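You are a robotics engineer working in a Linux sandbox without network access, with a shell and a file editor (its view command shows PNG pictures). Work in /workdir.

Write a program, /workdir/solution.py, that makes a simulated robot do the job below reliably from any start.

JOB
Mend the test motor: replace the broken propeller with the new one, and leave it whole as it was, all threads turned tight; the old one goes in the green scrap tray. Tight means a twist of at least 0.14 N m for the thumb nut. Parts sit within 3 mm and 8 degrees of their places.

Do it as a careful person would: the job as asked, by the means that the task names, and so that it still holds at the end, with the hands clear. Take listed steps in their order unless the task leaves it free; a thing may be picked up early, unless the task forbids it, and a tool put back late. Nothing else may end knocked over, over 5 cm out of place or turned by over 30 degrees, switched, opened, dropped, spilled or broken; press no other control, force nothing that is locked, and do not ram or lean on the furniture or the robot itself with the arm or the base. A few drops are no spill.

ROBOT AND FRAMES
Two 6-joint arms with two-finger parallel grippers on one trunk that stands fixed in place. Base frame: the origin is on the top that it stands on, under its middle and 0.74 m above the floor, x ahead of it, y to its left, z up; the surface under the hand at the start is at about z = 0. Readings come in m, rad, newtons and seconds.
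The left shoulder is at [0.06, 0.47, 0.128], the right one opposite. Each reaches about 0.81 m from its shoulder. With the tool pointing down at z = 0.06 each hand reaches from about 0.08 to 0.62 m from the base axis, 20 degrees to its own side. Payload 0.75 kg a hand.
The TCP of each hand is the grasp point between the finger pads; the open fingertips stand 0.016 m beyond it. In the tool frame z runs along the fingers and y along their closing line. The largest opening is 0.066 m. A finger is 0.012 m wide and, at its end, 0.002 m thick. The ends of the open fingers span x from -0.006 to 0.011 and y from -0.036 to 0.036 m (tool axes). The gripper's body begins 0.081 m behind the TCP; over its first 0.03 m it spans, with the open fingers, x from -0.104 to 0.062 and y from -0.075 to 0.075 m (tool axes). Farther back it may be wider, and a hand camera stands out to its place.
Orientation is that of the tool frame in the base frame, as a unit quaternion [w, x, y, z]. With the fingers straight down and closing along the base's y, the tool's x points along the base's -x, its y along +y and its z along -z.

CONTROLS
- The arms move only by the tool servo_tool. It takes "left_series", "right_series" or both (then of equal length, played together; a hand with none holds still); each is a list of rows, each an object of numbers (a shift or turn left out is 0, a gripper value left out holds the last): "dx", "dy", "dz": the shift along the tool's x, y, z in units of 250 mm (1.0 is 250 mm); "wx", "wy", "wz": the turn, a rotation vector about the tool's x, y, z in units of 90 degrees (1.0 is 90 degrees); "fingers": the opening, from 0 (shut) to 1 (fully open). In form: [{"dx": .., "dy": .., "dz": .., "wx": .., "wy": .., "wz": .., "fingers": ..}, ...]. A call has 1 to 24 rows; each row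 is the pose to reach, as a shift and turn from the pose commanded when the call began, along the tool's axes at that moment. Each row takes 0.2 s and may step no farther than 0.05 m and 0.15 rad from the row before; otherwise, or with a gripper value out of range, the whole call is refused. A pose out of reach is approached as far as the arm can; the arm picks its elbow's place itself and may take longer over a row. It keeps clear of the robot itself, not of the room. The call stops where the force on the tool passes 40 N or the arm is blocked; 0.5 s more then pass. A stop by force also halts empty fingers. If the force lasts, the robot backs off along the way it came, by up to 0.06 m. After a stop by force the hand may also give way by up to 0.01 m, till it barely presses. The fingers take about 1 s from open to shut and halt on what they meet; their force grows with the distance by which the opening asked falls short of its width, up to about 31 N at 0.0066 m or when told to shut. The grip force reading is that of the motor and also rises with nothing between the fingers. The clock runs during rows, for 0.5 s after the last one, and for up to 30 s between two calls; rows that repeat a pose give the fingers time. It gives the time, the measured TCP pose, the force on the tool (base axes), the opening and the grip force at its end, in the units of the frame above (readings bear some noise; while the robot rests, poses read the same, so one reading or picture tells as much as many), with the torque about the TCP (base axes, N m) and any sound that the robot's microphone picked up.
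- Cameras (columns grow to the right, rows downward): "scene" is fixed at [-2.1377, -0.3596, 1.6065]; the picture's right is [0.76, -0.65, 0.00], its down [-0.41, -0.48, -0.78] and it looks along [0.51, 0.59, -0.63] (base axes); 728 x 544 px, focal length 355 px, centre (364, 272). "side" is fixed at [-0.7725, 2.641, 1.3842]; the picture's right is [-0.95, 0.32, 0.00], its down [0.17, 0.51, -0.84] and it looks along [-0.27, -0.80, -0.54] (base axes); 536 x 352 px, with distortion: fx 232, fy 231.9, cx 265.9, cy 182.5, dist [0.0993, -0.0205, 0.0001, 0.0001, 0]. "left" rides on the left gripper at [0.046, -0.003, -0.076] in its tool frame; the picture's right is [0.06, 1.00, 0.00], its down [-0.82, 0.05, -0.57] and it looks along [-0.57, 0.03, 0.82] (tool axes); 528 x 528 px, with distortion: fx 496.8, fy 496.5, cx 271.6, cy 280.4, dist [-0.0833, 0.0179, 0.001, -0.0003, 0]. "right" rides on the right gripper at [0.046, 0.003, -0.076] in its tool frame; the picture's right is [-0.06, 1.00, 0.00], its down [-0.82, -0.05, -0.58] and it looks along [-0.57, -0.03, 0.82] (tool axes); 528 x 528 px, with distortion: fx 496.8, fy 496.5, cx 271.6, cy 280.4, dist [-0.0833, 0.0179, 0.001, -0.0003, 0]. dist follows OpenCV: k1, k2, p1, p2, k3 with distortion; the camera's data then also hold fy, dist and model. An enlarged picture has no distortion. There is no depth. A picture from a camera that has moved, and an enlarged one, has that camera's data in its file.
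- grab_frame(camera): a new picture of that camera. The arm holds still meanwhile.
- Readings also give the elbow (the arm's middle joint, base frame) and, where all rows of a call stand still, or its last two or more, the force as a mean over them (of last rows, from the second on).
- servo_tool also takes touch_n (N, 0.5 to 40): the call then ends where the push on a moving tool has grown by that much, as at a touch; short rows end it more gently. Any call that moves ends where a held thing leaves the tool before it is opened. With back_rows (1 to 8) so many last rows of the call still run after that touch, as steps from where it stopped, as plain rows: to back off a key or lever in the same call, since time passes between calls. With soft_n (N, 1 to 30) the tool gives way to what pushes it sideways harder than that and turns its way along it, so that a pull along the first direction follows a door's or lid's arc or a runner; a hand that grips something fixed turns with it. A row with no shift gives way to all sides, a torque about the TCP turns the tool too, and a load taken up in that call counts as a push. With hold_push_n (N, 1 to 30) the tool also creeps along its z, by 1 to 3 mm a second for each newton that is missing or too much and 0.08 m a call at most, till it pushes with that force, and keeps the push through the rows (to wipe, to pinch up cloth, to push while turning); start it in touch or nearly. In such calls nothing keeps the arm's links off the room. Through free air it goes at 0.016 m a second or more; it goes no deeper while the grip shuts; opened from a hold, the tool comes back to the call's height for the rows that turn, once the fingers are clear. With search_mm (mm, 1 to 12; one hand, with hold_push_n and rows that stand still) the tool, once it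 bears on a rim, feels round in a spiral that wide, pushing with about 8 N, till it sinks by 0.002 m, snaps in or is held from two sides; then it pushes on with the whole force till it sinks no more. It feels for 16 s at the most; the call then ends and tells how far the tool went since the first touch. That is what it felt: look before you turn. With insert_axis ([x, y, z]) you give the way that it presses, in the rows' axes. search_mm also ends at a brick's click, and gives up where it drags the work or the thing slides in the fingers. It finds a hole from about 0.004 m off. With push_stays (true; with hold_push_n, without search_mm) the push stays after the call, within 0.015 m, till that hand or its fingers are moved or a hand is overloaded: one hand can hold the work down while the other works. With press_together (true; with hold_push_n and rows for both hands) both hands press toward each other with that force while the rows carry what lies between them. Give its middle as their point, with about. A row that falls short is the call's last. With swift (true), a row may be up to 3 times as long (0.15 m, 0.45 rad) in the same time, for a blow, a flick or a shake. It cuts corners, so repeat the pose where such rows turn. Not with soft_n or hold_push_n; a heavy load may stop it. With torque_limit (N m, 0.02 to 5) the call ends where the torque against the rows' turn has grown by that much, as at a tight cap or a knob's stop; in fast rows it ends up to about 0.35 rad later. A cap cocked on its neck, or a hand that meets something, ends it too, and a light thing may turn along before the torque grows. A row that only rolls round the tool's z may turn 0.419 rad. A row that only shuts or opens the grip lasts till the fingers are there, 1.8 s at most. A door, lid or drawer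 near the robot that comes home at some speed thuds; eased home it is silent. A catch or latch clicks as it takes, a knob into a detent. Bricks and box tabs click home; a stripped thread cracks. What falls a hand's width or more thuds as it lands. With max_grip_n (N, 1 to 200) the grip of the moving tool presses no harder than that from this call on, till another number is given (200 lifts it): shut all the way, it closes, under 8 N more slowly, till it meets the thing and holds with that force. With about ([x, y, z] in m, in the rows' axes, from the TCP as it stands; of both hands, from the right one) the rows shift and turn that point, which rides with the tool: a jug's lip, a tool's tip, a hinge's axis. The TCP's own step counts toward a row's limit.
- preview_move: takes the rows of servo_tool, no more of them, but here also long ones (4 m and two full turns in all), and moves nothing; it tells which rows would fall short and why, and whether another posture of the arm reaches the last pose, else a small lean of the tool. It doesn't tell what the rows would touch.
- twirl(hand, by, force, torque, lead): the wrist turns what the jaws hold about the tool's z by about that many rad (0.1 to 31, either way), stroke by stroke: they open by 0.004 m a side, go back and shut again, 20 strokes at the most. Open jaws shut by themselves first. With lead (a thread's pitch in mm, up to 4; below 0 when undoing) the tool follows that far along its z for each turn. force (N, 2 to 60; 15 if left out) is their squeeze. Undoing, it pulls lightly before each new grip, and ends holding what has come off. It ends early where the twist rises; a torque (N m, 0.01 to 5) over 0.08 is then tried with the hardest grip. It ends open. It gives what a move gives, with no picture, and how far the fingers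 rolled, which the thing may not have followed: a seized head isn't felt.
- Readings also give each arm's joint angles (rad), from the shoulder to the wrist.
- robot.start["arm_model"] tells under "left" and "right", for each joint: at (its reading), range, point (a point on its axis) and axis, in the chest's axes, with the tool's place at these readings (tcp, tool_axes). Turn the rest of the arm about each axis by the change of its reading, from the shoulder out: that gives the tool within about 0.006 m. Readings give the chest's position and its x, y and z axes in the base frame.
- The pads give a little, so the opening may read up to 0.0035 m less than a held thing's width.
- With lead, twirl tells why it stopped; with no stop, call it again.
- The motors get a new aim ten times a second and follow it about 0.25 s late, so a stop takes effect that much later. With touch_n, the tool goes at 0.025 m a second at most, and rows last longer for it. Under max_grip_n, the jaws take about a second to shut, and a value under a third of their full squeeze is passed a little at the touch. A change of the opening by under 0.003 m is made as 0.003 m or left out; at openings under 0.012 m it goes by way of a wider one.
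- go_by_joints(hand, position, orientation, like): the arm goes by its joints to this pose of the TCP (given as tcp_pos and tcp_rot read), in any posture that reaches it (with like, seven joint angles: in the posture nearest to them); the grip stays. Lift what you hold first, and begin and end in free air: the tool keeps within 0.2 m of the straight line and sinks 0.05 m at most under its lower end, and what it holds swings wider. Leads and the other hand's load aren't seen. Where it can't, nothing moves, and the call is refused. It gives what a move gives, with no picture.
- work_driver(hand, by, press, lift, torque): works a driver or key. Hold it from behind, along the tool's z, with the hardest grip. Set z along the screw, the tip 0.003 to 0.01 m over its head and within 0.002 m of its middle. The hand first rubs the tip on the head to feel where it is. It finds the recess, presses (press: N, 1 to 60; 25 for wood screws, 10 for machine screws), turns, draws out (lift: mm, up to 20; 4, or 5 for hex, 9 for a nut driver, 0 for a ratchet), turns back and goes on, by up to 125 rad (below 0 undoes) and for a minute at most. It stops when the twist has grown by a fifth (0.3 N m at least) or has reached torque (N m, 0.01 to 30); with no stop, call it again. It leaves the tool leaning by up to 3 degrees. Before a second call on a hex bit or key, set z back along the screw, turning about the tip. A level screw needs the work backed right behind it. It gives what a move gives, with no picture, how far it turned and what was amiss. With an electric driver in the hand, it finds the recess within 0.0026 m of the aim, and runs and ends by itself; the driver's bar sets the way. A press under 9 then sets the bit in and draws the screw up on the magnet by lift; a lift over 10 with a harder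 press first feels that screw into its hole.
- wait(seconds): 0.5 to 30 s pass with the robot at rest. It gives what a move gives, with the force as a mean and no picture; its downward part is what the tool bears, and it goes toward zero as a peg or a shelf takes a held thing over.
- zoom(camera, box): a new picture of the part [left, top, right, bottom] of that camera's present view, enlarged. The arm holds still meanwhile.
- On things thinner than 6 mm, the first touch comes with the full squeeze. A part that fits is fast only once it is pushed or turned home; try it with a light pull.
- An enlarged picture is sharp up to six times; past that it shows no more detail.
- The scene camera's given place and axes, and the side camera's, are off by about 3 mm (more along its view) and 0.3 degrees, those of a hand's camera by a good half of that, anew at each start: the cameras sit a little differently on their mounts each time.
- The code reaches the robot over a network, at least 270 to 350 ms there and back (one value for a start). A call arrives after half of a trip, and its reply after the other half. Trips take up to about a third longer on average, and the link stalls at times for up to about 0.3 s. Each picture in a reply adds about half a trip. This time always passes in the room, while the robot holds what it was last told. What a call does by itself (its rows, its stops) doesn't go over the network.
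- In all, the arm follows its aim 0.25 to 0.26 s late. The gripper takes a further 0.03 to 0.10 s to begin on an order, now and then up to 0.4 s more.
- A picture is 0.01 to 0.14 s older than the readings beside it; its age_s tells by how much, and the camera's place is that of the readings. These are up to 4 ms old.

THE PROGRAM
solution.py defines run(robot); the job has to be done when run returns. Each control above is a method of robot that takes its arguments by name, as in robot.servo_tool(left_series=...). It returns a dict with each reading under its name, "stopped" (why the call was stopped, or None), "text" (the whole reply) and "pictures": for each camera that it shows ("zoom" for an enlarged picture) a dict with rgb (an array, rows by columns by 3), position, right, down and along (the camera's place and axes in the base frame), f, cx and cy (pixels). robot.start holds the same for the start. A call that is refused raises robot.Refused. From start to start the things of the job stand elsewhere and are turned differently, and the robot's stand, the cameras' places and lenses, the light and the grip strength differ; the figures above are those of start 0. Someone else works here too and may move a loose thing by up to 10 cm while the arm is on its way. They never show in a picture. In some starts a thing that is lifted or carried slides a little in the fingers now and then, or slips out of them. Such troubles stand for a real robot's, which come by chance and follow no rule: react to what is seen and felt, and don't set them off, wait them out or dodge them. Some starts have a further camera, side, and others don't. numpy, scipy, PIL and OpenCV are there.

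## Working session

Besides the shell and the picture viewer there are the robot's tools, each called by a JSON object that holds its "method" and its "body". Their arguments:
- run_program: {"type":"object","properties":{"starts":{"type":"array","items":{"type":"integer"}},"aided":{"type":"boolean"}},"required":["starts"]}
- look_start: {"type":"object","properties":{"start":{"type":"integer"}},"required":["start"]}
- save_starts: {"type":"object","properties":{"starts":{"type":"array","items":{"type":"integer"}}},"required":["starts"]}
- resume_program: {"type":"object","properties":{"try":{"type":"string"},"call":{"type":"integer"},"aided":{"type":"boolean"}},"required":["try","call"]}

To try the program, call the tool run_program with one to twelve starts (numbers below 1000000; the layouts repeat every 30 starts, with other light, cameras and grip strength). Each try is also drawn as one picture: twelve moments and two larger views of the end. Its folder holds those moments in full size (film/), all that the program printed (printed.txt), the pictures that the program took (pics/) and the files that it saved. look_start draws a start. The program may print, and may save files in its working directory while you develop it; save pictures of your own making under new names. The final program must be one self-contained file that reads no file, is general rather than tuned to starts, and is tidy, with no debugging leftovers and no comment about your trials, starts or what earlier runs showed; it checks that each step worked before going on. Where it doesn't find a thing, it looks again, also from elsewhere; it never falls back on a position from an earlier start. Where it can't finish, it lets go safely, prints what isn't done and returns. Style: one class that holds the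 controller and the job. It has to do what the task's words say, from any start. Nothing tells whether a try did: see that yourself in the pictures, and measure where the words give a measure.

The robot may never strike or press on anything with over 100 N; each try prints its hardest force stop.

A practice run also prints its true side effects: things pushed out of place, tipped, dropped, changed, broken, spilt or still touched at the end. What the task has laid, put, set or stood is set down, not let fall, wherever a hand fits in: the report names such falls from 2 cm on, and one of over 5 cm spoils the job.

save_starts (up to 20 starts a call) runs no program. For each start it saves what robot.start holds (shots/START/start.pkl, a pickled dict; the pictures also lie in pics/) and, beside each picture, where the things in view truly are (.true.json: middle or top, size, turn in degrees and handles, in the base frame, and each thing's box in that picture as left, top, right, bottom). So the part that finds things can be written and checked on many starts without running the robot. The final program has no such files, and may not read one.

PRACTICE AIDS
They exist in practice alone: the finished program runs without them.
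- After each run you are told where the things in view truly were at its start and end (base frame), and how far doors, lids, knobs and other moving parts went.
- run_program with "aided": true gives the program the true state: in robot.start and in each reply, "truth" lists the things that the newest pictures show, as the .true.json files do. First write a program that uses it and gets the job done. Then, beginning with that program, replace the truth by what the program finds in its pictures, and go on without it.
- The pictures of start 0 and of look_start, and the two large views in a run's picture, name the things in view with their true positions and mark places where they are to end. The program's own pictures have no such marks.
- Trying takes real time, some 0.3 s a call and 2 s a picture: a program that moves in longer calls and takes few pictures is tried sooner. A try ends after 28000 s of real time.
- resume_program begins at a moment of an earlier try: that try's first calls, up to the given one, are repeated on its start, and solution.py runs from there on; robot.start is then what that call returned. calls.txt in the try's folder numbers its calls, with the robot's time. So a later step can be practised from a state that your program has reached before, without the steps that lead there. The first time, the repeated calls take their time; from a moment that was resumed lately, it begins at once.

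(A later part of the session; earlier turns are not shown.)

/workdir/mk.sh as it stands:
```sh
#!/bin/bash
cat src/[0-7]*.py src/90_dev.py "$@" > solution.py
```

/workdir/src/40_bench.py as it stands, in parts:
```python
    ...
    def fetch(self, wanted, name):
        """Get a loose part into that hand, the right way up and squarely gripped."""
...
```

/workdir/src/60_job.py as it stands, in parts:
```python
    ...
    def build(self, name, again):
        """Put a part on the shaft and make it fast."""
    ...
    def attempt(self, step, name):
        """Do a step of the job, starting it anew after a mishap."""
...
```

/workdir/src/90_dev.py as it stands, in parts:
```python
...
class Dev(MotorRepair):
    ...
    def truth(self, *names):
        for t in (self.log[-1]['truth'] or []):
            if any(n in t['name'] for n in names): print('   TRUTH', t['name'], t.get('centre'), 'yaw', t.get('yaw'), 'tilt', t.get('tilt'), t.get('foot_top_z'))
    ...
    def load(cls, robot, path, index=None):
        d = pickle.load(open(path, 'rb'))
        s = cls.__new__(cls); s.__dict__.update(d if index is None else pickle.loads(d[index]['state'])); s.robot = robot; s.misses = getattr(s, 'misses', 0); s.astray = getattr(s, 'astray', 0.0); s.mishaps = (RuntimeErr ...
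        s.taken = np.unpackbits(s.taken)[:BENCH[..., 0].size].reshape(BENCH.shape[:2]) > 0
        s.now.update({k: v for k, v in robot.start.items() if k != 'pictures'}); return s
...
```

```bash
cd /workdir; sed -n 505,545p runs/055_start41/trace.txt | cut -c1-170; grep -n "look 8[4-7]$" runs/055_start44/trace.txt; sed -n 534,580p runs/055_start44/trace.txt | cut -c1-200
```

```text
#320 [707] servo r4  p=[ -40.1 -293.7   31.5] r=[-34.6   0.2  -0.4] F=[1.5, 0.6, 1.0] q=[ 642  167 2216 -445 1220] Tz=0.0 gap=11.3 gf=33.3 j7=0.941 stops so far: 2
#321 [709] servo r8 {'touch_n': 6} p=[ -39.4 -292.9   17.9] r=[-34.7  -0.1  -0. ] F=[0.8, 0.5, -0.4] q=[ 647  205 2226 -460 1178] Tz=0.06 gap=11.3 gf=32.9 j7=0.967 stops 
#322 [711] servo r2  p=[ -39.4 -303.2   26.4] r=[-36.8   0.1  -0.7] F=[-2.0, -6.8, 21.3] q=[ 633  189 2229 -481 1219] Tz=0.0 gap=41.4 gf=0.1 j7=0.967 stops so far: 2
#323 [713] servo r4  p=[ -41.8 -295.9   77.6] r=[-35.3   0.5   0. ] F=[0.1, -0.5, -2.3] q=[ 644   57 2171 -429 1369] Tz=0.01 gap=44.3 gf=0.0 j7=0.86 stops so far: 2
#324 [716] servo r10  p=[-114.1 -306.   199.3] r=[ 0.5 -0.2  0.2] F=[2.7, 0.2, 1.3] q=[ 343 -575 2188   58 1536] Tz=0.05 gap=44.3 gf=0.1 j7=0.349 stops so far: 2
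#325 look 96
   blades [ 301.75 -399.5    12.  ] (0.015000015497207642, 0.1994999796152115) 90.0
#326 [719] servo r4  p=[-104.9 -305.3  199.6] r=[-0.4  0.4  0.3] F=[-0.9, 1.5, 2.3] q=[ 341 -532 2160   47 1537] Tz=-0.04 gap=44.3 gf=0.0 j7=0.346 stops so far: 2
#327 look 97
   blades [ 306.25 -399.5    12.  ] (0.19649997353553772, 0.015000013634562492) 0.0
   PICK right new (0, 0, 0) 90.0
#328 [723] servo r10  p=[ -30.  -313.1   60.5] r=[ 0.2 -0.1 -0. ] F=[1.1, 1.2, 2.0] q=[ 210 -131 2315   54  970] Tz=0.02 gap=44.3 gf=0.1 j7=0.218 stops so far: 2
#329 look 98
   blade 161 0.007500012397758105
#330 [727] servo r13 {'touch_n': 7} p=[ -29.7 -303.    15.8] r=[0.  0.  0.1] F=[-0.5, 0.4, 2.0] q=[ 249  -11 2370   51  797] Tz=0.03 gap=44.3 gf=0.0 j7=0.257 stops so far
#331 [728] servo r2 {'max_grip_n': 200} p=[ -31.1 -303.2   15.9] r=[-0.2  0.4  0.1] F=[-1.8, -0.9, 0.0] q=[ 250  -11 2369   49  805] Tz=-0.01 gap=11.3 gf=33.3 j7=0.258 st
#332 [730] servo r4  p=[ -32.  -303.7   43.8] r=[-0.1  0.2  0.1] F=[-0.4, -0.3, -3.1] q=[ 249  -89 2338   49  910] Tz=0.0 gap=11.3 gf=33.0 j7=0.258 stops so far: 2
#333 [735] servo r10  p=[ -35.5 -307.1  218.8] r=[-0.   0.3 -0. ] F=[1.7, 1.6, -0.5] q=[ 239 -314 1928   51 1547] Tz=-0.06 gap=11.3 gf=33.3 j7=0.248 stops so far: 2
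#334 look 99
   fit_part new 21 70
   fit_part new 22 70
   fit_part new 21 68
   fit_part new 21 70
   fit_part new 12 68
   grip False new [ 2.5  0.  22.1] lean [  0.   -32.35] yaw 0.0
   TRUTH new propeller [0.302, -0.401, 0.215] yaw 0.0 tilt 90 [0.203, 0.226]
#335 [738] servo r6  p=[ -37.1 -292.4   80.4] r=[-34.3  -0.5  -0.4] F=[1.3, -0.5, 1.7] q=[ 643   53 2157 -428 1362] Tz=0.02 gap=11.3 gf=33.2 j7=0.862 stops so far: 2
#336 [740] servo r4  p=[ -40.  -293.3   32.5] r=[-34.5   0.3   0.2] F=[0.7, 0.7, 1.6] q=[ 643  164 2215 -444 1222] Tz=0.02 gap=11.3 gf=32.9 j7=0.93 stops so far: 2
#337 [742] servo r8 {'touch_n': 6} p=[ -39.1 -292.6   17.7] r=[-34.8   0.2   0.5] F=[-1.4, 1.7, 2.0] q=[ 647  208 2222 -458 1181] Tz=0.06 gap=11.3 gf=32.6 j7=0.956 stops 
#338 [743] servo r2  p=[ -38.  -302.8   26.7] r=[-36.4   0.7  -0.4] F=[-4.9, -7.2, 23.9] q=[ 626  191 2221 -472 1220] Tz=-0.02 gap=42.0 gf=0.0 j7=0.949 stops so far: 2
#339 [745] servo r4  p=[ -40.7 -294.8   75.8] r=[-34.9   0.4   0.1] F=[-0.3, -0.2, -2.6] q=[ 643   61 2170 -427 1360] Tz=0.0 gap=45.4 gf=0.1 j7=0.86 stops so far: 2
#340 [746] servo r1  p=[ -38.8 -301.3   87.6] r=[-36.    0.9  -0. ] F=[-1.5, -1.6, -2.9] q=[ 627   43 2154 -436 1404] Tz=-0.02 gap=45.4 gf=0.1 j7=0.831 stops so far: 2
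#341 [749] servo r10  p=[-110.5 -306.3  202. ] r=[ 0.2 -0.8 -0.2] F=[3.3, -0.8, 1.1] q=[ 344 -568 2175   49 1535] Tz=0.05 gap=45.4 gf=0.0 j7=0.358 stops so far: 2
#342 look 100
   blades [ 301.  -399.5   12. ] (0.015000015497207642, 0.18900001049041748) 90.0
#343 [752] servo r4  p=[-105.9 -304.9  197.6] r=[-0.1  0.5  0.5] F=[0.2, 0.5, 2.2] q=[ 340 -535 2169   52 1531] Tz=-0.03 gap=45.4 gf=0.1 j7=0.342 stops so far: 2
#344 look 101
   blades [ 301.  -399.5   12. ] (0.015000015497207642, 0.18900001049041748) 90.0
   PICK right new (0, 0, 0) 90.0
#345 [759] servo r24  p=[ -52.1 -302.6  218.9] r=[  0.6   0.8 153. ] F=[-3.5, 0.2, -3.4] q=[ 277 -359 1966   45 1559] Tz=-0.05 gap=45.4 gf=0.0 j7=-2.384 stops so far: 2
#346 [762] servo r10  p=[ -36.  -298.    61.5] r=[   0.7    0.5 -179.7] F=[0.3, 1.0, 1.7] q=[ 271 -144 2325   54  964] Tz=0.03 gap=45.4 gf=0.0 j7=-2.869 stops so far: 2
550:#324 look 84
552:#326 look 85
554:#328 look 86
560:#332 look 87
DROP cone [-132.69  -18.17  222.69] True
#319 [718] servo r2  p=[-132.7  -17.9  223.2] r=[0.1 0.2 0.2] F=[-2.7, -5.9, -3.0] q=[1167  338 1133  -72 1627] Tz=-0.04 gap=0.0 gf=23.1 j7=1.21 
Trouble: the right hand was stopped on its way (injected slip).
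#320 [720] servo r2  p=[-132.5  -17.   223.4] r=[0.4 0.2 0.2] F=[-1.6, -2.5, -0.6] q=[1167  337 1133  -70 1622] Tz=-0.04 gap=16.0 gf=0.0 j7=1.21 
#321 [722] servo r7  p=[-45.7  -0.1 201.8] r=[ 0.  -0.1 -0.1] F=[1.5, 3.2, 2.0] q=[1028  588  796  -77 1711] Tz=-0.05 gap=65.9 gf=0.0 j7=1.075 
#322 look 83
   track 111 116 [-0.02  0.09  0.09  0.02 -0.05 -0.1 ]
   fit_part cone 1 62
   fit_part cone 5 62
   fit_part cone 4 64
   fit_part cone 1 64
   fit_part cone 6 64
   fit_part cone 7 64
   askew 22 42 [ -0.66  -1.47 129.84] [-0.7  -0.06  0.71]
   ON SHAFT cone None
#323 [726] servo r10  p=[-205.7  -19.8  193.7] r=[-0.5  0.8  0.1] F=[1.6, 5.6, 0.7] q=[1318  245 1370  -65 1497] Tz=-0.04 gap=65.9 gf=0.0 j7=1.361 
#324 look 84
#325 [730] servo r8  p=[-90.7 -15.8 202.6] r=[ 0.3  0.3 -0.1] F=[2.3, 5.0, 1.8] q=[1087  415 1083  -68 1600] Tz=-0.05 gap=65.9 gf=0.0 j7=1.133 
#326 look 85
#327 [735] servo r12  p=[-233.1  -17.6  199. ] r=[ 0.2 22.   0.3] F=[-0.6, 0.5, 2.1] q=[1220  297 1323  284 1616] Tz=-0.05 gap=65.9 gf=0.1 j7=1.265 
#328 look 86
   find_part cone 78 88 way 1 -26 58
   PICK right cone (-0.3, -0.35, 0) 119.0
#329 [743] servo r24  p=[-199.9  -50.8  220.4] r=[  0.3   0.5 131.5] F=[1.6, 5.2, 0.8] q=[1286  141 1425  -72 1541] Tz=-0.02 gap=63.0 gf=0.0 j7=-0.965 
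#330 [746] servo r12  p=[-247.3  -60.5  125.6] r=[ -27.    28.4 -167.9] F=[1.9, 4.2, 0.1] q=[1178   28 1967  429 1004] Tz=0.01 gap=63.0 gf=0.1 j7=-2.29 
#331 [748] servo r4  p=[-261.7  -50.5   91.6] r=[ -27.8   28.4 -168.5] F=[0.1, 0.7, 1.6] q=[1226   94 2011  468  891] Tz=0.0 gap=63.0 gf=0.1 j7=-2.302 
#332 look 87
   find_part cone 54 54 way 1 -29 44
#333 [752] servo r8 {'touch_n': 12} p=[-276.3  -31.6   42.1] r=[ -27.7   28.1 -167.5] F=[1.0, 1.3, 2.4] q=[1281  229 2018  533  753] Tz=-0.01 gap=63.0 gf=0.1 j7=-2.37 
#334 look 88
   fit_part cone 60 61
#335 [754] servo r2  p=[-277.5  -31.    40.5] r=[ -28.    29.5 -167.1] F=[0.8, 2.3, 2.1] q=[1280  229 2030  560  736] Tz=-0.03 gap=63.0 gf=0.2 j7=-2.396 
#336 [756] servo r2  p=[-277.8  -30.6   39.1] r=[ -28.    29.7 -167.1] F=[1.2, 0.5, 1.4] q=[1281  232 2032  565  729] Tz=0.0 gap=63.0 gf=0.0 j7=-2.402 
#337 [758] servo r2 {'max_grip_n': 200} p=[-278.1  -31.5   38.3] r=[ -28.1   29.5 -167.2] F=[0.0, 0.4, 0.7] q=[1281  232 2035  566  730] Tz=-0.04 gap=41.0 gf=32.5 j7=-2.405 
#338 [760] servo r4  p=[-267.1  -41.6   65. ] r=[ -28.3   29.5 -167.4] F=[0.0, -0.4, -3.3] q=[1242  161 2029  525  810] Tz=-0.01 gap=41.0 gf=33.1 j7=-2.375 
#339 [762] servo r6  p=[-248.8  -61.5  126.3] r=[ -27.9   28.7 -168.3] F=[-0.4, 0.5, -2.9] q=[1177   24 1972  438 1006] Tz=-0.01 gap=40.8 gf=32.7 j7=-2.285 
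#340 [769] servo r24  p=[-151.4 -115.3  259.6] r=[ 0.1 -0.1 52.5] F=[-1.8, -1.7, -2.3] q=[1105   -1 1475  -75 1622] Tz=0.04 gap=40.8 gf=32.9 j7=0.232 
#341 [771] servo r9  p=[-110.6 -138.1  309. ] r=[-0.1  0.2 -0.2] F=[-1.9, -4.0, -5.0] q=[ 975   41 1256  -73 1804] Tz=0.02 gap=40.8 gf=32.9 j7=1.021 
#342 [774] servo l9  p=[-111.   232.1  299.9] r=[1.1 0.9 0.2] F=[-2.7, 4.4, -3.7] q=[ 899   27 1294   19 1833] Tz=-0.07 gap=65.9 gf=0.1 j7=0.939 
#343 [778] servo r14  p=[-108.7   20.8  319.7] r=[  8.2   7.8 -89.6] F=[-0.5, -3.5, -1.7] q=[1126  683  196    9 2056] Tz=0.07 gap=40.6 gf=32.3 j7=2.782 
#344 [782] servo l14  p=[-110.4  112.9  310.9] r=[-89.7   0.3  -0.4] F=[0.8, 0.0, 1.4] q=[ 722 -126 2108 1913  913] Tz=0.04 gap=65.9 gf=0.1 j7=-0.485 
#345 look 89
   fit_part cone 30 50
   offered [1.   3.45 2.45] [-4.73 -2.1  -0.  ]
#346 [784] servo l4  p=[-114.6   81.7  302.2] r=[-94.4  -1.9   2. ] F=[-2.4, 3.4, -0.1] q=[ 832  -50 2117 2179  869] Tz=-0.08 gap=65.9 gf=0.0 j7=-0.707 
#347 look 90
   fit_part cone 47 58
```

```bash
cd /workdir; sed -n 580,600p runs/055_start44/trace.txt | cut -c1-200; sed -n 326,329p runs/055_start44/calls.txt; grep -n "look 1[7-9]$\|look 20$" runs/055_start34/trace.txt; sed -n 77,81p runs/055_start34/calls.txt
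cat > res.py <<'E'
def experiment(robot):
    t = robot.start['clock']
    run, look, call, name = min([(722.9, '055_start41', 98, 329, 'new'), (735.4, '055_start44', 86, 328, 'cone')], key=lambda c: abs(c[0] - t))[1:]
    j = Dev.load(robot, f'/workdir/runs/{run}/log.pkl', look); j.ncall = call
    if name == 'cone': j.attempt(lambda n, a: j.build(n, True), name)
    else: j.attempt(lambda n, a: j.fetch('right', n), name)
    j.look('right'); j.truth(name)
E
./mk.sh res.py
```

```text
   fit_part cone 47 58
   offered [-1.37 -1.12  0.2 ] [1.21 3.94 0.  ]
#348 [786] servo l3  p=[-108.6   55.6  303.4] r=[-94.    1.1  -1.5] F=[-3.1, 4.3, -0.5] q=[ 839   46 1991 2098  899] Tz=0.1 gap=65.9 gf=0.0 j7=-0.641 
#349 look 91
   fit_part cone 40 54
   offered [3.47 0.07 3.33] [ -2.   -10.32  -0.  ]
#350 [788] servo l2  p=[-113.3   35.9  305.3] r=[-94.9  -6.2   6.2] F=[3.1, -2.8, 0.4] q=[ 967   29 2018 2410  711] Tz=-0.05 gap=65.9 gf=0.0 j7=-0.873 
#351 [790] servo l2 {'max_grip_n': 200} p=[-112.2   37.2  306.6] r=[-95.4  -6.    7. ] F=[2.4, -2.7, 0.3] q=[ 966   26 2022 2423  714] Tz=0.15 gap=40.3 gf=32.9 j7=-0.874 
#352 [792] servo r2  p=[-108.6   25.6  310. ] r=[  7.4   7.6 -89.9] F=[2.6, 5.1, 1.3] q=[1130  658  285    9 2005] Tz=0.03 gap=65.6 gf=0.0 j7=2.786 
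Trouble: the right hand cannot reach [ 0.28 -0.02  0.37].
#353 [801] servo r19  p=[-111.1 -220.7  256.7] r=[ 1.6 -0.3 -0.1] F=[2.2, 2.9, 2.0] q=[ 807 -222 1726  -59 1569] Tz=-0.05 gap=65.6 gf=0.1 j7=0.855 
#354 [805] servo l19  p=[-121.    55.2  283.7] r=[-74.6  -5.2  33.5] F=[1.7, 0.4, 0.3] q=[1123 -123 2005 2108   32] Tz=-0.06 gap=40.3 gf=32.6 j7=-0.215 
Trouble: the left hand cannot reach [0.25 0.07 0.22].
Trouble: there is no room for the spinner cone.
Trouble: there is no room for the spinner cone.
Trouble: there is no room for the spinner cone.
Trouble: there is no room for the spinner cone.
Trouble: there is no room for the spinner cone.
Not done: fitting the spinner cone.
#355 [836] servo l24  p=[-122.5   54.2  290.9] r=[-75.5  -5.2  33.2] F=[-0.5, -0.5, -0.3] q=[1128 -129 1996 2129   30] Tz=-0.01 gap=40.3 gf=32.3 j7=-0.213 
The hands are not clear: row 1 steps farther than a row can; nothing moved.
326 730.6 s grab_frame
327 735.0 s servo_tool
328 735.4 s grab_frame
329 742.6 s servo_tool
90:#65 look 17
94:#68 look 18
108:#79 look 19
119:#81 look 20
77 166.7 s servo_tool
78 169.3 s servo_tool
79 169.8 s grab_frame
80 172.7 s servo_tool
81 173.1 s grab_frame
```

{"method": "resume_program", "body": {"try": "055_start41", "call": 329, "aided": true}}

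```text
start 41: the program ran to its end; ended at 1062 s after 143 calls; force stops 0; side effects: ms prop is still touched; ms broken was dropped, not set down; picture: runs/056_start41/film.png
truly, at the start (base frame, m): drive plate middle [0.34, -0.09, 0.111], turned -90.0 degrees; new propeller middle [0.317, -0.211, 0.03], turned -4.0 degrees; spinner cone middle [0.34, -0.09, 0.154], turned -90.0 degrees; broken propeller middle [0.34, -0.083, 0.119], turned -90.0 degrees; scrap top [0.3, 0.14, 0.004], turned -90.0 degrees; green scrap tray middle [0.3, 0.14, 0.018], turned -90.0 degrees; motor test stand middle [0.34, -0.09, 0.079], turned -90.0 degrees; peg block middle [0.317, -0.211, 0.016], turned -4.0 degrees; leaflet middle [0.575, -0.118, 0.133], turned -88.0 degrees; radio receiver middle [0.39, 0.31, 0.01], turned -93.0 degrees
truly, at the end (base frame, m): drive plate middle [0.345, -0.093, 0.111], turned -85.0 degrees; new propeller middle [0.243, 0.023, 0.2], turned 177.0 degrees; spinner cone middle [0.184, -0.107, 0.026], turned -38.0 degrees; broken propeller middle [0.298, 0.173, 0.01], turned 2.0 degrees; scrap top [0.3, 0.14, 0.004], turned -90.0 degrees; peg block middle [0.317, -0.217, 0.016], turned -2.0 degrees; green scrap tray middle [0.3, 0.14, 0.018], turned -90.0 degrees; motor test stand middle [0.345, -0.093, 0.079], turned -86.0 degrees; leaflet middle [0.575, -0.118, 0.133], turned -88.0 degrees; radio receiver middle [0.39, 0.31, 0.01], turned -93.0 degrees
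Trouble: the left hand does not see the new propeller in the other one.
Trouble: the left hand does not see the new propeller in the other one.
Trouble: the left hand does not see the new propeller in the other one.
Trouble: something is under the new propeller.
Trouble: there is no room for the new propeller.
Trouble: there is no room for the new propeller.
Trouble: there is no room for the new propeller.
Trouble: there is no room for the new propeller.
!attempt:1698 RuntimeError: there is no room for the new propeller
```

```bash
cd /workdir; grep -v "fit_part" runs/056_start41/trace.txt | cut -c1-150 | head -120
```

```text
#330 [726] servo r10  p=[-102.9 -311.8  199.9] r=[-0.2 -0.3 -0. ] F=[3.2, 0.4, 2.2] q=[ 309 -542 2165   45 1529] Tz=0.04 gap=44.3 gf=0.0 j7=0.318 stop
#331 look 0
   blades [ 307.  -399.5   12. ] (0.18599997460842133, 0.015000013634562492) 0.0
#332 [729] servo r4  p=[-101.2 -304.4  200.6] r=[-0.1  0.3 -0.2] F=[1.4, -0.7, 2.2] q=[ 335 -522 2149   51 1533] Tz=-0.01 gap=44.3 gf=0.1 j7=0.349 sto
#333 look 1
   blades [ 307.75 -399.5    12.  ] (0.015000015497207642, 0.19049999117851257) 90.0
   PICK right new (0, 0, 0, True) 90.0
#334 [736] servo r24  p=[ -43.5 -300.4  217.8] r=[  0.7   0.2 153.1] F=[-4.8, -1.2, -2.4] q=[ 271 -332 1947   51 1548] Tz=-0.03 gap=44.3 gf=0.0 j7=-2.
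#335 [738] servo r10  p=[ -31.6 -300.4   60.8] r=[   0.9    0.3 -179.2] F=[0.7, 0.9, 2.3] q=[ 259 -132 2315   51  961] Tz=0.0 gap=44.3 gf=0.0 j7=-2.88
#336 look 2
   blade 148 0.004499987602241908
#337 [742] servo r12 {'touch_n': 7} p=[ -33.7 -302.9   15.7] r=[  0.4  -0.1 179.7] F=[1.3, 0.5, 1.3] q=[ 252  -19 2381   52  797] Tz=-0.03 gap=44.3 gf
#338 [746] servo r11  p=[ -35.4 -336.9   34.4] r=[  1.    0.5 179.1] F=[4.2, 1.6, -1.9] q=[ 130  -90 2380   44  876] Tz=-0.04 gap=44.3 gf=0.1 j7=-2.98
#339 [747] servo r4  p=[ -37.8 -338.4   63.2] r=[  1.3   0.2 179. ] F=[-0.2, 0.3, -3.2] q=[ 122 -166 2341   49  994] Tz=-0.01 gap=44.3 gf=0.0 j7=-2.99
#340 [753] servo r24  p=[ -79.  -311.5  221. ] r=[-0.3 -0.3 59.9] F=[3.9, -0.8, 2.6] q=[ 274 -466 2043   45 1573] Tz=0.05 gap=44.3 gf=0.1 j7=-0.761 st
#341 [756] servo r10  p=[-100.6 -299.6  199.6] r=[-0.1 -0.   0. ] F=[1.2, -0.6, 2.2] q=[ 358 -517 2150   49 1523] Tz=0.06 gap=44.3 gf=0.0 j7=0.368 sto
#342 look 3
   tips 9 0
   find_part new 68 78 way 0 58 50
   PICK right new (0, 0, 0, False) 180.0
#343 [760] servo r11  p=[ -36.3 -318.9   49.8] r=[ 0.2  0.2 -0.8] F=[0.6, 0.2, 1.5] q=[ 192 -127 2355   56  931] Tz=0.02 gap=44.3 gf=0.2 j7=0.213 stop
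#344 look 4
   tips 9 0
   find_part new 68 68 way 0 68 58
#345 [763] servo r4 {'touch_n': 12} p=[ -38.1 -317.6   22.7] r=[-0.2  0.4 -1.4] F=[1.2, 0.7, 1.8] q=[ 204  -59 2397   47  825] Tz=0.02 gap=44.3 gf=0.0
#346 look 5
#347 [765] servo r2  p=[ -38.3 -318.2   16.6] r=[ 0.4  2.1 -1.4] F=[-3.6, 0.8, -0.1] q=[ 189  -27 2387   70  831] Tz=-0.05 gap=44.3 gf=0.1 j7=0.208 st
#348 [767] servo r2 {'max_grip_n': 200} p=[ -37.8 -318.3   16.5] r=[ 0.3  2.1 -1.4] F=[-4.3, -1.4, -1.0] q=[ 189  -25 2385   68  831] Tz=-0.02 gap=21.
#349 [768] servo r4  p=[ -37.7 -319.5   46.7] r=[ 0.4  2.  -1.3] F=[-0.5, 0.9, -2.7] q=[ 184 -105 2345   68  950] Tz=-0.06 gap=21.8 gf=33.0 j7=0.206 s
#350 [773] servo r20  p=[-58.6 -94.  306.5] r=[-1.   0.   0.1] F=[-2.7, -3.8, -4.1] q=[ 871   60 1234   40 1876] Tz=0.07 gap=21.8 gf=33.4 j7=0.874 sto
#351 [776] servo l9  p=[-54.9 281.9 307.2] r=[0.9 0.2 0.3] F=[-1.0, 2.8, -2.0] q=[ 870  -41 1382  -65 1737] Tz=-0.08 gap=65.9 gf=0.3 j7=0.812 stops so
#352 [780] servo r14  p=[ -5.9  76.6 309. ] r=[89.4 -0.2  0.2] F=[0.8, 1.4, 2.9] q=[ 707  127 1809 1908  904] Tz=-0.05 gap=21.8 gf=32.9 j7=-0.466 stop
#353 [784] servo l14  p=[-59.9 174.4 310.2] r=[-89.6   0.1  -0. ] F=[0.7, 0.0, 1.7] q=[ 657 -193 2225 1844  919] Tz=0.05 gap=65.9 gf=0.1 j7=-0.623 sto
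#354 look 6
#355 [786] servo l2  p=[-59.7 174.3 310.2] r=[-89.8   0.3   0.3] F=[0.8, 0.6, 1.5] q=[ 658 -191 2227 1850  920] Tz=0.07 gap=65.9 gf=0.2 j7=-0.625 stop
#356 [787] servo l4  p=[-59.8 234.  311.8] r=[-90.5  -0.1  -0.2] F=[3.2, -2.1, -0.2] q=[ 461 -297 2331 1746 1096] Tz=0.1 gap=65.9 gf=0.0 j7=-0.581 sto
#357 [789] servo r4  p=[ -3.9  17.3 309.1] r=[90.1 -0.1 -0.4] F=[3.8, 3.9, -0.4] q=[ 575   22 1955 1881 1034] Tz=-0.07 gap=21.8 gf=32.9 j7=-0.476 stop
#358 [793] servo r14  p=[-60.1 -96.  311. ] r=[ 0.1 -0.1  0.2] F=[-4.8, -2.8, -4.1] q=[ 865   45 1237   51 1872] Tz=0.04 gap=21.8 gf=32.7 j7=0.871 sto
#359 [796] servo l14  p=[-58.1 282.4 309.6] r=[0.2 0.4 0.2] F=[-2.8, 3.7, -1.8] q=[ 870  -53 1388  -54 1735] Tz=-0.09 gap=65.9 gf=0.0 j7=0.813 stops s
Trouble: the left hand does not see the new propeller in the other one.
#360 [799] servo l9  p=[-118.9  415.3  272.6] r=[-0.9 -0.6 -0.5] F=[0.8, -2.3, 2.7] q=[ 672 -540 1956  -49 1630] Tz=0.05 gap=65.9 gf=0.1 j7=0.606 stop
#361 [800] servo r3  p=[-57.7 -96.  308.6] r=[ 0.2 -0.1  0.2] F=[-0.1, 0.9, 1.8] q=[ 859   46 1244   52 1862] Tz=-0.04 gap=21.8 gf=32.8 j7=0.866 stops
#362 [803] servo l9  p=[-56.  284.4 304. ] r=[1.1 0.4 0.3] F=[-2.0, 3.2, -3.9] q=[ 868  -50 1403  -65 1729] Tz=-0.06 gap=65.9 gf=0.0 j7=0.81 stops so 
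#363 [807] servo r14  p=[ -7.   75.4 307.9] r=[89.3 -0.   0.3] F=[0.9, 0.9, 1.8] q=[ 706  124 1816 1909  908] Tz=-0.02 gap=21.8 gf=32.8 j7=-0.473 stop
#364 [811] servo l14  p=[-58.5 173.5 311.1] r=[-89.6  -0.3  -0.3] F=[0.5, 0.3, 2.7] q=[ 657 -189 2218 1841  917] Tz=0.03 gap=65.9 gf=0.1 j7=-0.627 sto
#365 look 7
   offered [-22.97 -17.59 -36.53] [-3.06  8.97  3.19]
#366 [814] servo l7  p=[-74.8 108.6 324.3] r=[-92.7  10.   -4.4] F=[-3.3, 2.8, -1.1] q=[ 792  -14 2019 1876  960] Tz=-0.07 gap=65.9 gf=0.1 j7=-0.564 s
#367 look 8
   offered [3.7  5.01 1.1 ] [ 0.81 -0.66  0.38]
#368 [816] servo l3  p=[-71.2  84.3 324. ] r=[-92.    9.4  -3.4] F=[-2.2, 3.0, -0.9] q=[ 839   37 1948 1891  893] Tz=-0.09 gap=65.9 gf=0.1 j7=-0.557 s
#369 look 9
   offered [1.53 0.8  0.04] [-0.09 -0.31  0.02]
#370 [818] servo l3  p=[-73.8  65.2 324.6] r=[-92.    9.   -3.7] F=[-2.8, 3.7, 0.0] q=[ 879   74 1896 1906  852] Tz=-0.08 gap=65.9 gf=0.1 j7=-0.564 st
#371 [820] servo l2 {'max_grip_n': 200} p=[-73.2  63.3 322.2] r=[-91.7   8.7  -4.1] F=[-2.6, 5.0, 0.7] q=[ 881   81 1891 1903  848] Tz=0.18 gap=19.1 g
#372 [822] servo r2  p=[ -8.   75.7 305.3] r=[89.6  0.4 -0.1] F=[-0.8, -0.4, 0.1] q=[ 708  128 1825 1924  913] Tz=-0.04 gap=65.9 gf=0.0 j7=-0.476 stop
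#373 [823] servo r4  p=[ -5.9  14.2 311.1] r=[90.4  0.2 -0.2] F=[4.1, 3.8, -0.3] q=[ 569   12 1962 1877 1046] Tz=-0.08 gap=65.9 gf=0.0 j7=-0.469 stops
#374 [825] servo l4  p=[-72.6 125.7 325.3] r=[-91.9   8.9  -3.9] F=[2.7, -3.5, -0.9] q=[ 755  -59 2059 1845  969] Tz=0.12 gap=2.5 gf=32.6 j7=-0.548 st
#375 [829] servo r14  p=[-60.1 -95.5 310.5] r=[-0.1 -0.3 -0. ] F=[-3.7, -4.6, -4.3] q=[ 869   46 1238   45 1871] Tz=0.07 gap=65.9 gf=0.1 j7=0.876 stop
#376 [832] servo l14  p=[-59.6 283.6 309.1] r=[-0.4  0.3  0.3] F=[-2.9, 4.7, -3.2] q=[ 868  -67 1405  -49 1721] Tz=-0.07 gap=2.5 gf=33.1 j7=0.815 stop
#377 [836] servo r7  p=[ -58.3 -155.4  252.2] r=[ 0.8 -0.2  0. ] F=[2.8, 3.3, 2.6] q=[ 737 -143 1653   58 1634] Tz=-0.06 gap=65.9 gf=0.1 j7=0.745 stop
#378 [839] servo l9  p=[-97.9 110.5 216.9] r=[ 0.8 -0.5 -0. ] F=[-1.7, 5.5, -2.7] q=[1185  375 1115  -73 1581] Tz=-0.11 gap=2.5 gf=33.1 j7=1.122 stops
#379 look 10
   grip False new [-50.  -0.  11.] lean [-0. -0.] yaw 0.0
   TRUTH new propeller [0.297, 0.033, 0.23] yaw -1.0 tilt 77 [0.167, 0.292]
#380 [842] servo l6  p=[-156.1  108.9   72.3] r=[-0.2  0.   0.2] F=[0.5, -0.2, 2.2] q=[1302  388 1587  -59 1084] Tz=-0.06 gap=2.5 gf=32.5 j7=1.244 sto
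#381 [843] servo l3  p=[-155.8  107.4   29.3] r=[-0.5 -0.1 -0.1] F=[0.5, -1.1, 3.7] q=[1302  453 1640  -59  960] Tz=0.0 gap=2.5 gf=32.6 j7=1.239 stops
#382 [845] servo l8 {'touch_n': 6} p=[-155.3  106.8   24.6] r=[-0.8 -0.2 -0.1] F=[0.3, 0.7, 1.0] q=[1301  459 1647  -59  941] Tz=0.01 gap=2.5 gf=33.0 
#383 [847] servo l6 {'touch_n': 8} p=[-155.1  104.7   24.5] r=[-1.4 -0.3  0. ] F=[-0.2, -0.7, 0.8] q=[1302  460 1646  -59  931] Tz=-0.01 gap=2.5 gf=33
#384 [849] servo l2  p=[-156.1  105.5   26.4] r=[-0.9 -0.  -0. ] F=[-1.4, 0.0, 0.3] q=[1303  459 1640  -56  947] Tz=0.05 gap=44.7 gf=0.0 j7=1.239 stop
#385 [850] servo l4  p=[-154.1  108.    81.3] r=[-0.3 -0.4 -0. ] F=[-0.9, -0.5, -2.6] q=[1300  379 1570  -65 1106] Tz=0.03 gap=44.7 gf=0.1 j7=1.241 st
#386 [855] servo l20  p=[-121.   415.8  268.9] r=[-1.6  0.3 -0.3] F=[-0.1, -1.4, -3.0] q=[ 658 -545 1972  -30 1624] Tz=0.11 gap=44.7 gf=0.0 j7=0.595 s
#387 [859] servo r14  p=[-130.9  105.7  194.1] r=[-1.2 11.  -0.5] F=[-4.3, -9.6, -2.6] q=[1169  643  737  229 1863] Tz=-0.04 gap=65.9 gf=0.1 j7=1.23 s
#388 look 11
   blades [249.17  32.39  12.  ] (0.015880165621638298, 0.2001500129699707) 87.1375961303711
#389 [862] servo r5  p=[-162.8  130.1  195.9] r=[-0.4  0.5  0.2] F=[3.7, 11.0, 2.7] q=[1307  648  709   58 1808] Tz=0.03 gap=65.9 gf=0.0 j7=1.314 stop
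#390 look 12
   blades [254.5   31.77  12.  ] (0.01551806926727295, 0.20772705972194672) 87.0643310546875
   PICK right new (0, 0, 0.045, False) 90.0
#391 [869] servo r24  p=[-134.2  133.8  220.1] r=[ -0.2  -0.7 149.9] F=[-1.1, 1.7, 0.5] q=[1260  803  335   47 2009] Tz=-0.04 gap=44.9 gf=0.1 j7=-1.34
#392 [872] servo r10  p=[-131.4  132.1   62.9] r=[  0.4  -0.5 177.2] F=[0.2, 0.8, 1.7] q=[1251  680 1098   56 1373] Tz=-0.02 gap=44.9 gf=0.1 j7=-1.834
#393 look 13
   blade 121 0.0041946755964609485
#394 [876] servo r13 {'touch_n': 7} p=[-129.8  130.5   17.6] r=[ -0.5  -0.1 176.7] F=[0.1, -0.4, 0.6] q=[1251  724 1174   44 1254] Tz=0.05 gap=44.9 gf
#395 [878] servo r2 {'max_grip_n': 200} p=[-130.7  127.1   18. ] r=[ -0.1   1.3 176.7] F=[-1.7, -4.5, -0.2] q=[1251  723 1174   44 1271] Tz=0.01 gap=3
#396 [879] servo r4  p=[-130.8  125.7   41.1] r=[  0.    2.5 176.6] F=[-0.5, 0.0, -4.6] q=[1251  703 1133   42 1348] Tz=0.07 gap=3.2 gf=33.3 j7=-1.822
#397 [886] servo r24  p=[-167.8  -64.8  223.8] r=[ 1.2 -0.9 69.2] F=[1.4, 4.5, 1.9] q=[1176 -106 1707   59 1531] Tz=0.04 gap=3.4 gf=32.5 j7=-0.024 sto
#398 [889] servo r12  p=[-186.  -187.8  221.7] r=[ 0.4 -0.2  0.2] F=[0.4, 2.8, 2.2] q=[1049 -490 2057   51 1581] Tz=0.07 gap=3.4 gf=32.9 j7=1.056 stop
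#399 look 14
   grip False new [47.5  0.  22.1] lean [0. 0.] yaw 0.0
   TRUTH new propeller [0.126, -0.28, 0.219] yaw -180.0 tilt 65 [0.204, 0.233]
#400 [892] servo r6  p=[-146.9 -185.2   82.5] r=[-0.4  0.2 -0.1] F=[0.2, 0.9, 0.6] q=[ 910 -269 2365   49 1068] Tz=-0.1 gap=3.4 gf=33.3 j7=0.922 stops
#401 [894] servo r3  p=[-147.3 -186.    35.6] r=[ 0.2  0.1 -0.1] F=[-0.1, 1.2, 1.9] q=[ 905 -168 2460   56  862] Tz=-0.08 gap=3.4 gf=32.9 j7=0.913 sto
#402 [896] servo r8 {'touch_n': 6} p=[-147.2 -185.4   16. ] r=[0.3 0.2 0.1] F=[0.2, -0.4, 1.6] q=[ 906 -109 2486   58  777] Tz=0.0 gap=3.2 gf=32.5 j7=
#403 [898] servo r2  p=[-147.3 -185.3   16.1] r=[0.3 0.2 0. ] F=[0.2, -0.5, -0.6] q=[ 906 -109 2485   58  778] Tz=0.01 gap=44.9 gf=0.0 j7=0.909 stops 
#404 [900] servo r4  p=[-148.3 -188.    74.6] r=[ 0.   0.2 -0.1] F=[-0.2, -0.9, -2.6] q=[ 904 -268 2395   54 1030] Tz=0.01 gap=44.9 gf=0.1 j7=0.915 st
#405 [904] servo r16  p=[-225.8 -185.2  197.1] r=[-0.3 11.3 -0. ] F=[-1.6, -2.4, -2.6] q=[1060 -471 2139  222 1586] Tz=-0.04 gap=44.9 gf=0.1 j7=1.063 
#406 look 15
   blades [ 164.5  -286.25   12.  ] (0.2069999724626541, 0.016499992460012436) -0.0
#407 [908] servo r7  p=[-201.  -190.1  201.1] r=[-0.2 11.5  0.2] F=[-2.4, -0.9, -2.0] q=[ 949 -441 2104  213 1611] Tz=-0.04 gap=44.9 gf=0.0 j7=0.949 s
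#408 look 16
   blades [ 170.5 -285.5   12. ] (0.015000015497207642, 0.19200000166893005) 90.0
   PICK right new (0, 0, 0, True) 90.0
#409 [915] servo r24  p=[-176.  -187.3  220.2] r=[  0.1  -0.2 154.2] F=[-2.5, -2.5, -3.1] q=[1008 -468 2047   52 1574] Tz=-0.05 gap=44.9 gf=0.0 j7=-1.
#410 [918] servo r10  p=[-169.1 -185.2   59.7] r=[   0.1    0.4 -179.7] F=[1.1, 0.7, 2.0] q=[ 987 -272 2458   51  964] Tz=0.0 gap=44.9 gf=0.1 j7=-2.15
#411 look 17
   blade 143 0.004500010013592461
#412 [922] servo r12 {'touch_n': 7} p=[-171.6 -189.3   15.9] r=[  0.4  -0.2 179.9] F=[2.1, 2.5, -1.0] q=[ 984 -160 2542   56  773] Tz=-0.01 gap=45.1 g
#413 [925] servo r11  p=[-172.8 -225.1   33.6] r=[  0.5   0.5 179.8] F=[0.7, 2.7, -1.3] q=[ 890 -314 2605   51  872] Tz=-0.09 gap=44.9 gf=0.1 j7=-2.23
#414 [927] servo r4  p=[-172.4 -227.2   62.1] r=[  0.2   0.9 179.8] F=[-0.2, -1.2, -3.3] q=[ 886 -400 2554   45 1010] Tz=-0.02 gap=44.9 gf=0.0 j7=-2.2
#415 [933] servo r24  p=[-189.1 -200.8  181. ] r=[-0.1  0.7 64.2] F=[-1.7, -3.0, -2.3] q=[1028 -513 2210   54 1472] Tz=0.05 gap=44.9 gf=0.1 j7=-0.082 
#416 [936] servo r12  p=[-197.3 -184.8  200.1] r=[-0.1 11.4  0. ] F=[-2.0, -1.5, -2.9] q=[ 949 -420 2091  213 1600] Tz=-0.07 gap=44.9 gf=0.1 j7=0.951 
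#417 look 18
   tips 9 0
   find_part new 72 78 way 0 64 56
   PICK right new (0, 0, 0, False) 180.0
#418 [940] servo r11  p=[-175.4 -202.8   55. ] r=[ 0.5 -0.3 -0.4] F=[1.3, 0.5, 1.9] q=[ 968 -329 2527   52  948] Tz=0.02 gap=44.9 gf=0.1 j7=0.983 stop
#419 look 19
   tips 9 0
   find_part new 65 66 way 0 66 54
```

```bash
cd /workdir; grep -v "fit_part" runs/056_start41/trace.txt | cut -c1-130 | sed -n 121,200p | grep -v "servo r1[0-9]\|servo r2[0-9]\|servo l1[0-9]"; cat two.py; python3 two.py 3 056:6 056:7 056:8 056:9 056:10 056:20
```

```text
#420 [943] servo r5 {'touch_n': 12} p=[-179.7 -203.1   21.6] r=[ 0.2  0.5 -1. ] F=[0.2, 1.3, 2.7] q=[ 976 -230 2585   65  803] Tz=
#421 look 20
#422 [945] servo r2  p=[-178.8 -202.3   18.3] r=[ 0.8 -0.4 -0.2] F=[0.1, 0.0, 2.3] q=[ 982 -226 2597   54  771] Tz=-0.04 gap=44.9 
#423 [946] servo r2  p=[-179.2 -205.3   18.6] r=[-0.4  1.3 -0.5] F=[-2.9, -2.2, 0.0] q=[ 962 -214 2584   73  804] Tz=-0.02 gap=44.
#424 [948] servo r2  p=[-176.3 -202.8   18.4] r=[ 0.5  1.  -1. ] F=[-1.9, -1.8, 0.1] q=[ 953 -212 2582   79  789] Tz=-0.02 gap=44.
#425 [949] servo r2 {'max_grip_n': 200} p=[-176.2 -202.9   18.2] r=[ 0.4  1.  -0.9] F=[-1.5, -2.6, -0.8] q=[ 954 -210 2581   77  7
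#426 [951] servo r4  p=[-176.7 -204.1   48.1] r=[ 0.5  1.  -0.9] F=[0.3, -0.7, -3.4] q=[ 952 -308 2537   75  929] Tz=0.05 gap=21.8
#428 [958] servo l9  p=[-56.4 283.5 300.7] r=[1.3 1.  0. ] F=[-1.2, 4.1, -3.9] q=[ 867  -45 1409  -59 1727] Tz=-0.08 gap=65.7 gf=0
#431 look 21
#432 [968] servo l2  p=[-59.1 173.4 310.9] r=[-90.   -0.1   0.3] F=[-0.3, 0.8, 2.0] q=[ 661 -191 2226 1858  915] Tz=0.07 gap=65.7 
#433 [969] servo l4  p=[-58.3 233.  312.4] r=[-90.5  -0.2  -0.3] F=[3.3, -1.4, -0.5] q=[ 462 -292 2323 1744 1094] Tz=0.04 gap=65.7
#434 [971] servo r4  p=[ -6.5  16.8 310.4] r=[90.  -0.2 -0. ] F=[4.6, 2.9, -0.4] q=[ 577   13 1958 1874 1032] Tz=-0.1 gap=21.8 gf=
Trouble: the left hand does not see the new propeller in the other one.
#437 [981] servo l9  p=[-118.4  413.7  270.5] r=[-0.9 -0.1 -0.4] F=[0.5, -1.8, 2.7] q=[ 672 -532 1958  -44 1627] Tz=0.09 gap=65.7 
#438 [983] servo r3  p=[-57.8 -96.  309.3] r=[-0.1  0.1 -0.1] F=[4.2, 4.9, 4.0] q=[ 860   51 1235   51 1872] Tz=-0.01 gap=21.8 gf=
#439 [986] servo l9  p=[-57.8 284.1 306.7] r=[ 1.1  0.3 -0.1] F=[-4.1, 3.6, -4.4] q=[ 873  -51 1396  -66 1736] Tz=-0.08 gap=65.7 g
#442 look 22
#443 [995] servo l2  p=[-56.4 174.6 310.6] r=[-90.4  -0.2   0.3] F=[0.4, 0.5, 1.7] q=[ 652 -184 2225 1863  927] Tz=0.04 gap=65.7 g
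#444 [996] servo l4  p=[-58.6 234.6 313.5] r=[-90.6  -0.3  -0.2] F=[3.0, -3.0, 0.2] q=[ 457 -297 2326 1743 1097] Tz=0.1 gap=65.7 g
#445 [998] servo r4  p=[ -7.   16.9 311.7] r=[90.5  0.1  0.1] F=[3.6, 3.3, -0.6] q=[ 576   15 1957 1881 1041] Tz=-0.1 gap=21.8 gf=
Trouble: the left hand does not see the new propeller in the other one.
#448 [1008] servo l9  p=[-120.3  415.2  271.7] r=[-0.6 -0.4 -0. ] F=[2.0, -1.7, 2.6] q=[ 680 -541 1960  -52 1632] Tz=-0.02 gap=65.
#449 [1010] servo r3  p=[-58.9 -97.1 309.7] r=[-0.2  0.2 -0.1] F=[-2.6, -2.6, -2.2] q=[ 861   47 1238   51 1875] Tz=-0.05 gap=21.8
#450 [1013] servo l9  p=[-55.5 282.6 305.9] r=[ 1.   0.3 -0.1] F=[-1.8, 3.3, -3.4] q=[ 870  -45 1391  -65 1733] Tz=-0.07 gap=65.7 
#453 look 23
   offered [-26.28 -17.6  -37.68] [-3.2   7.94  2.81]
#454 [1023] servo l7  p=[-76.4 110.  324.9] r=[-92.8   8.7  -4.4] F=[-2.9, 3.4, -0.8] q=[ 798  -28 2034 1889  944] Tz=-0.09 gap=65
#455 look 24
   offered [3.19 4.93 0.8 ] [ 0.65 -1.29  0.42]
#456 [1026] servo l3  p=[-78.3  81.3 323.8] r=[-92.1   7.7  -3. ] F=[-2.0, 4.0, 0.3] q=[ 869   19 1970 1927  849] Tz=-0.07 gap=65.
#457 look 25
   offered [ 2.57  0.62 -0.88] [-0.39 -0.28  0.07]
#458 [1028] servo l3  p=[-76.6  60.8 324.2] r=[-92.7   7.8  -2. ] F=[-2.1, 3.9, -1.6] q=[ 906   69 1914 1968  813] Tz=-0.05 gap=65
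#459 [1030] servo l2 {'max_grip_n': 200} p=[-75.7  60.  323. ] r=[-92.8   7.5  -2.1] F=[-2.4, 3.2, 0.4] q=[ 906   73 1913 1973  81
#460 [1032] servo r2  p=[ -8.3  76.9 303.3] r=[89.3  0.5  0.4] F=[-2.0, -2.2, -0.4] q=[ 709  134 1820 1915  917] Tz=-0.1 gap=65.9 
#461 [1033] servo r4  p=[ -5.9  16.6 309.2] r=[90.1  0.  -0.1] F=[4.1, 3.1, 0.3] q=[ 575   18 1959 1878 1038] Tz=-0.1 gap=65.9 gf=
#462 [1035] servo l4  p=[-77.2 119.3 326.1] r=[-92.9   7.9  -2. ] F=[2.5, -4.1, -1.0] q=[ 793  -69 2078 1911  920] Tz=0.09 gap=2.9
#465 [1047] servo r7  p=[ -58.  -154.1  250.3] r=[0.2 0.1 0.1] F=[3.1, 5.1, 2.0] q=[ 742 -133 1648   54 1639] Tz=-0.04 gap=65.9 gf
#466 [1049] servo l9  p=[-97.6 109.8 218.8] r=[ 0.5 -0.4  0. ] F=[-1.6, 6.1, -2.2] q=[1184  375 1108  -70 1584] Tz=-0.07 gap=2.9 g
#467 look 26
   grip False new [-50.  -0.  11.] lean [-0. -0.] yaw 0.0
   TRUTH new propeller [0.301, 0.029, 0.203] yaw 177.0 tilt 74 [0.185, 0.222]
#468 [1052] servo l6  p=[-156.   109.6   72.7] r=[-0.3  0.   0. ] F=[0.7, -0.3, 1.8] q=[1301  384 1592  -58 1079] Tz=-0.06 gap=2.9
#469 [1054] servo l3  p=[-155.3  108.6   29.6] r=[-0.3 -0.5 -0.2] F=[1.0, 3.3, 13.5] q=[1304  450 1643  -68  961] Tz=-0.03 gap=2.9
#470 [1055] servo l8 {'touch_n': 6} p=[-154.9  107.3   28.9] r=[-1.  -0.5  0. ] F=[0.0, 1.0, 2.8] q=[1302  449 1648  -65  946] Tz=
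#471 [1057] servo l6 {'touch_n': 8} p=[-154.3  104.5   28.8] r=[-1.7 -0.8 -0.1] F=[0.6, -2.0, 2.3] q=[1303  449 1648  -66  931] Tz
Trouble: something is under the new propeller.
Trouble: there is no room for the new propeller.
Trouble: there is no room for the new propeller.
Trouble: there is no room for the new propeller.
Trouble: there is no room for the new propeller.
!attempt:1698 RuntimeError: there is no room for the new propeller
import sys
from off import *
ims=[]
for a in sys.argv[2:]:
    run,i=a.split(':'); im=log(run)[int(i)]['pic']['rgb'][:,:,::-1]; im=cv2.resize((255*(im/np.percentile(im,99)).clip(0,1)**.8).astype(np.uint8),None,fx=.75,fy=.75,interpolation=cv2.INTER_AREA)
    cv2.putText(im,a,(4,16),0,0.5,(0,255,255),1); ims.append(im)
tile(ims,int(sys.argv[1]))
```

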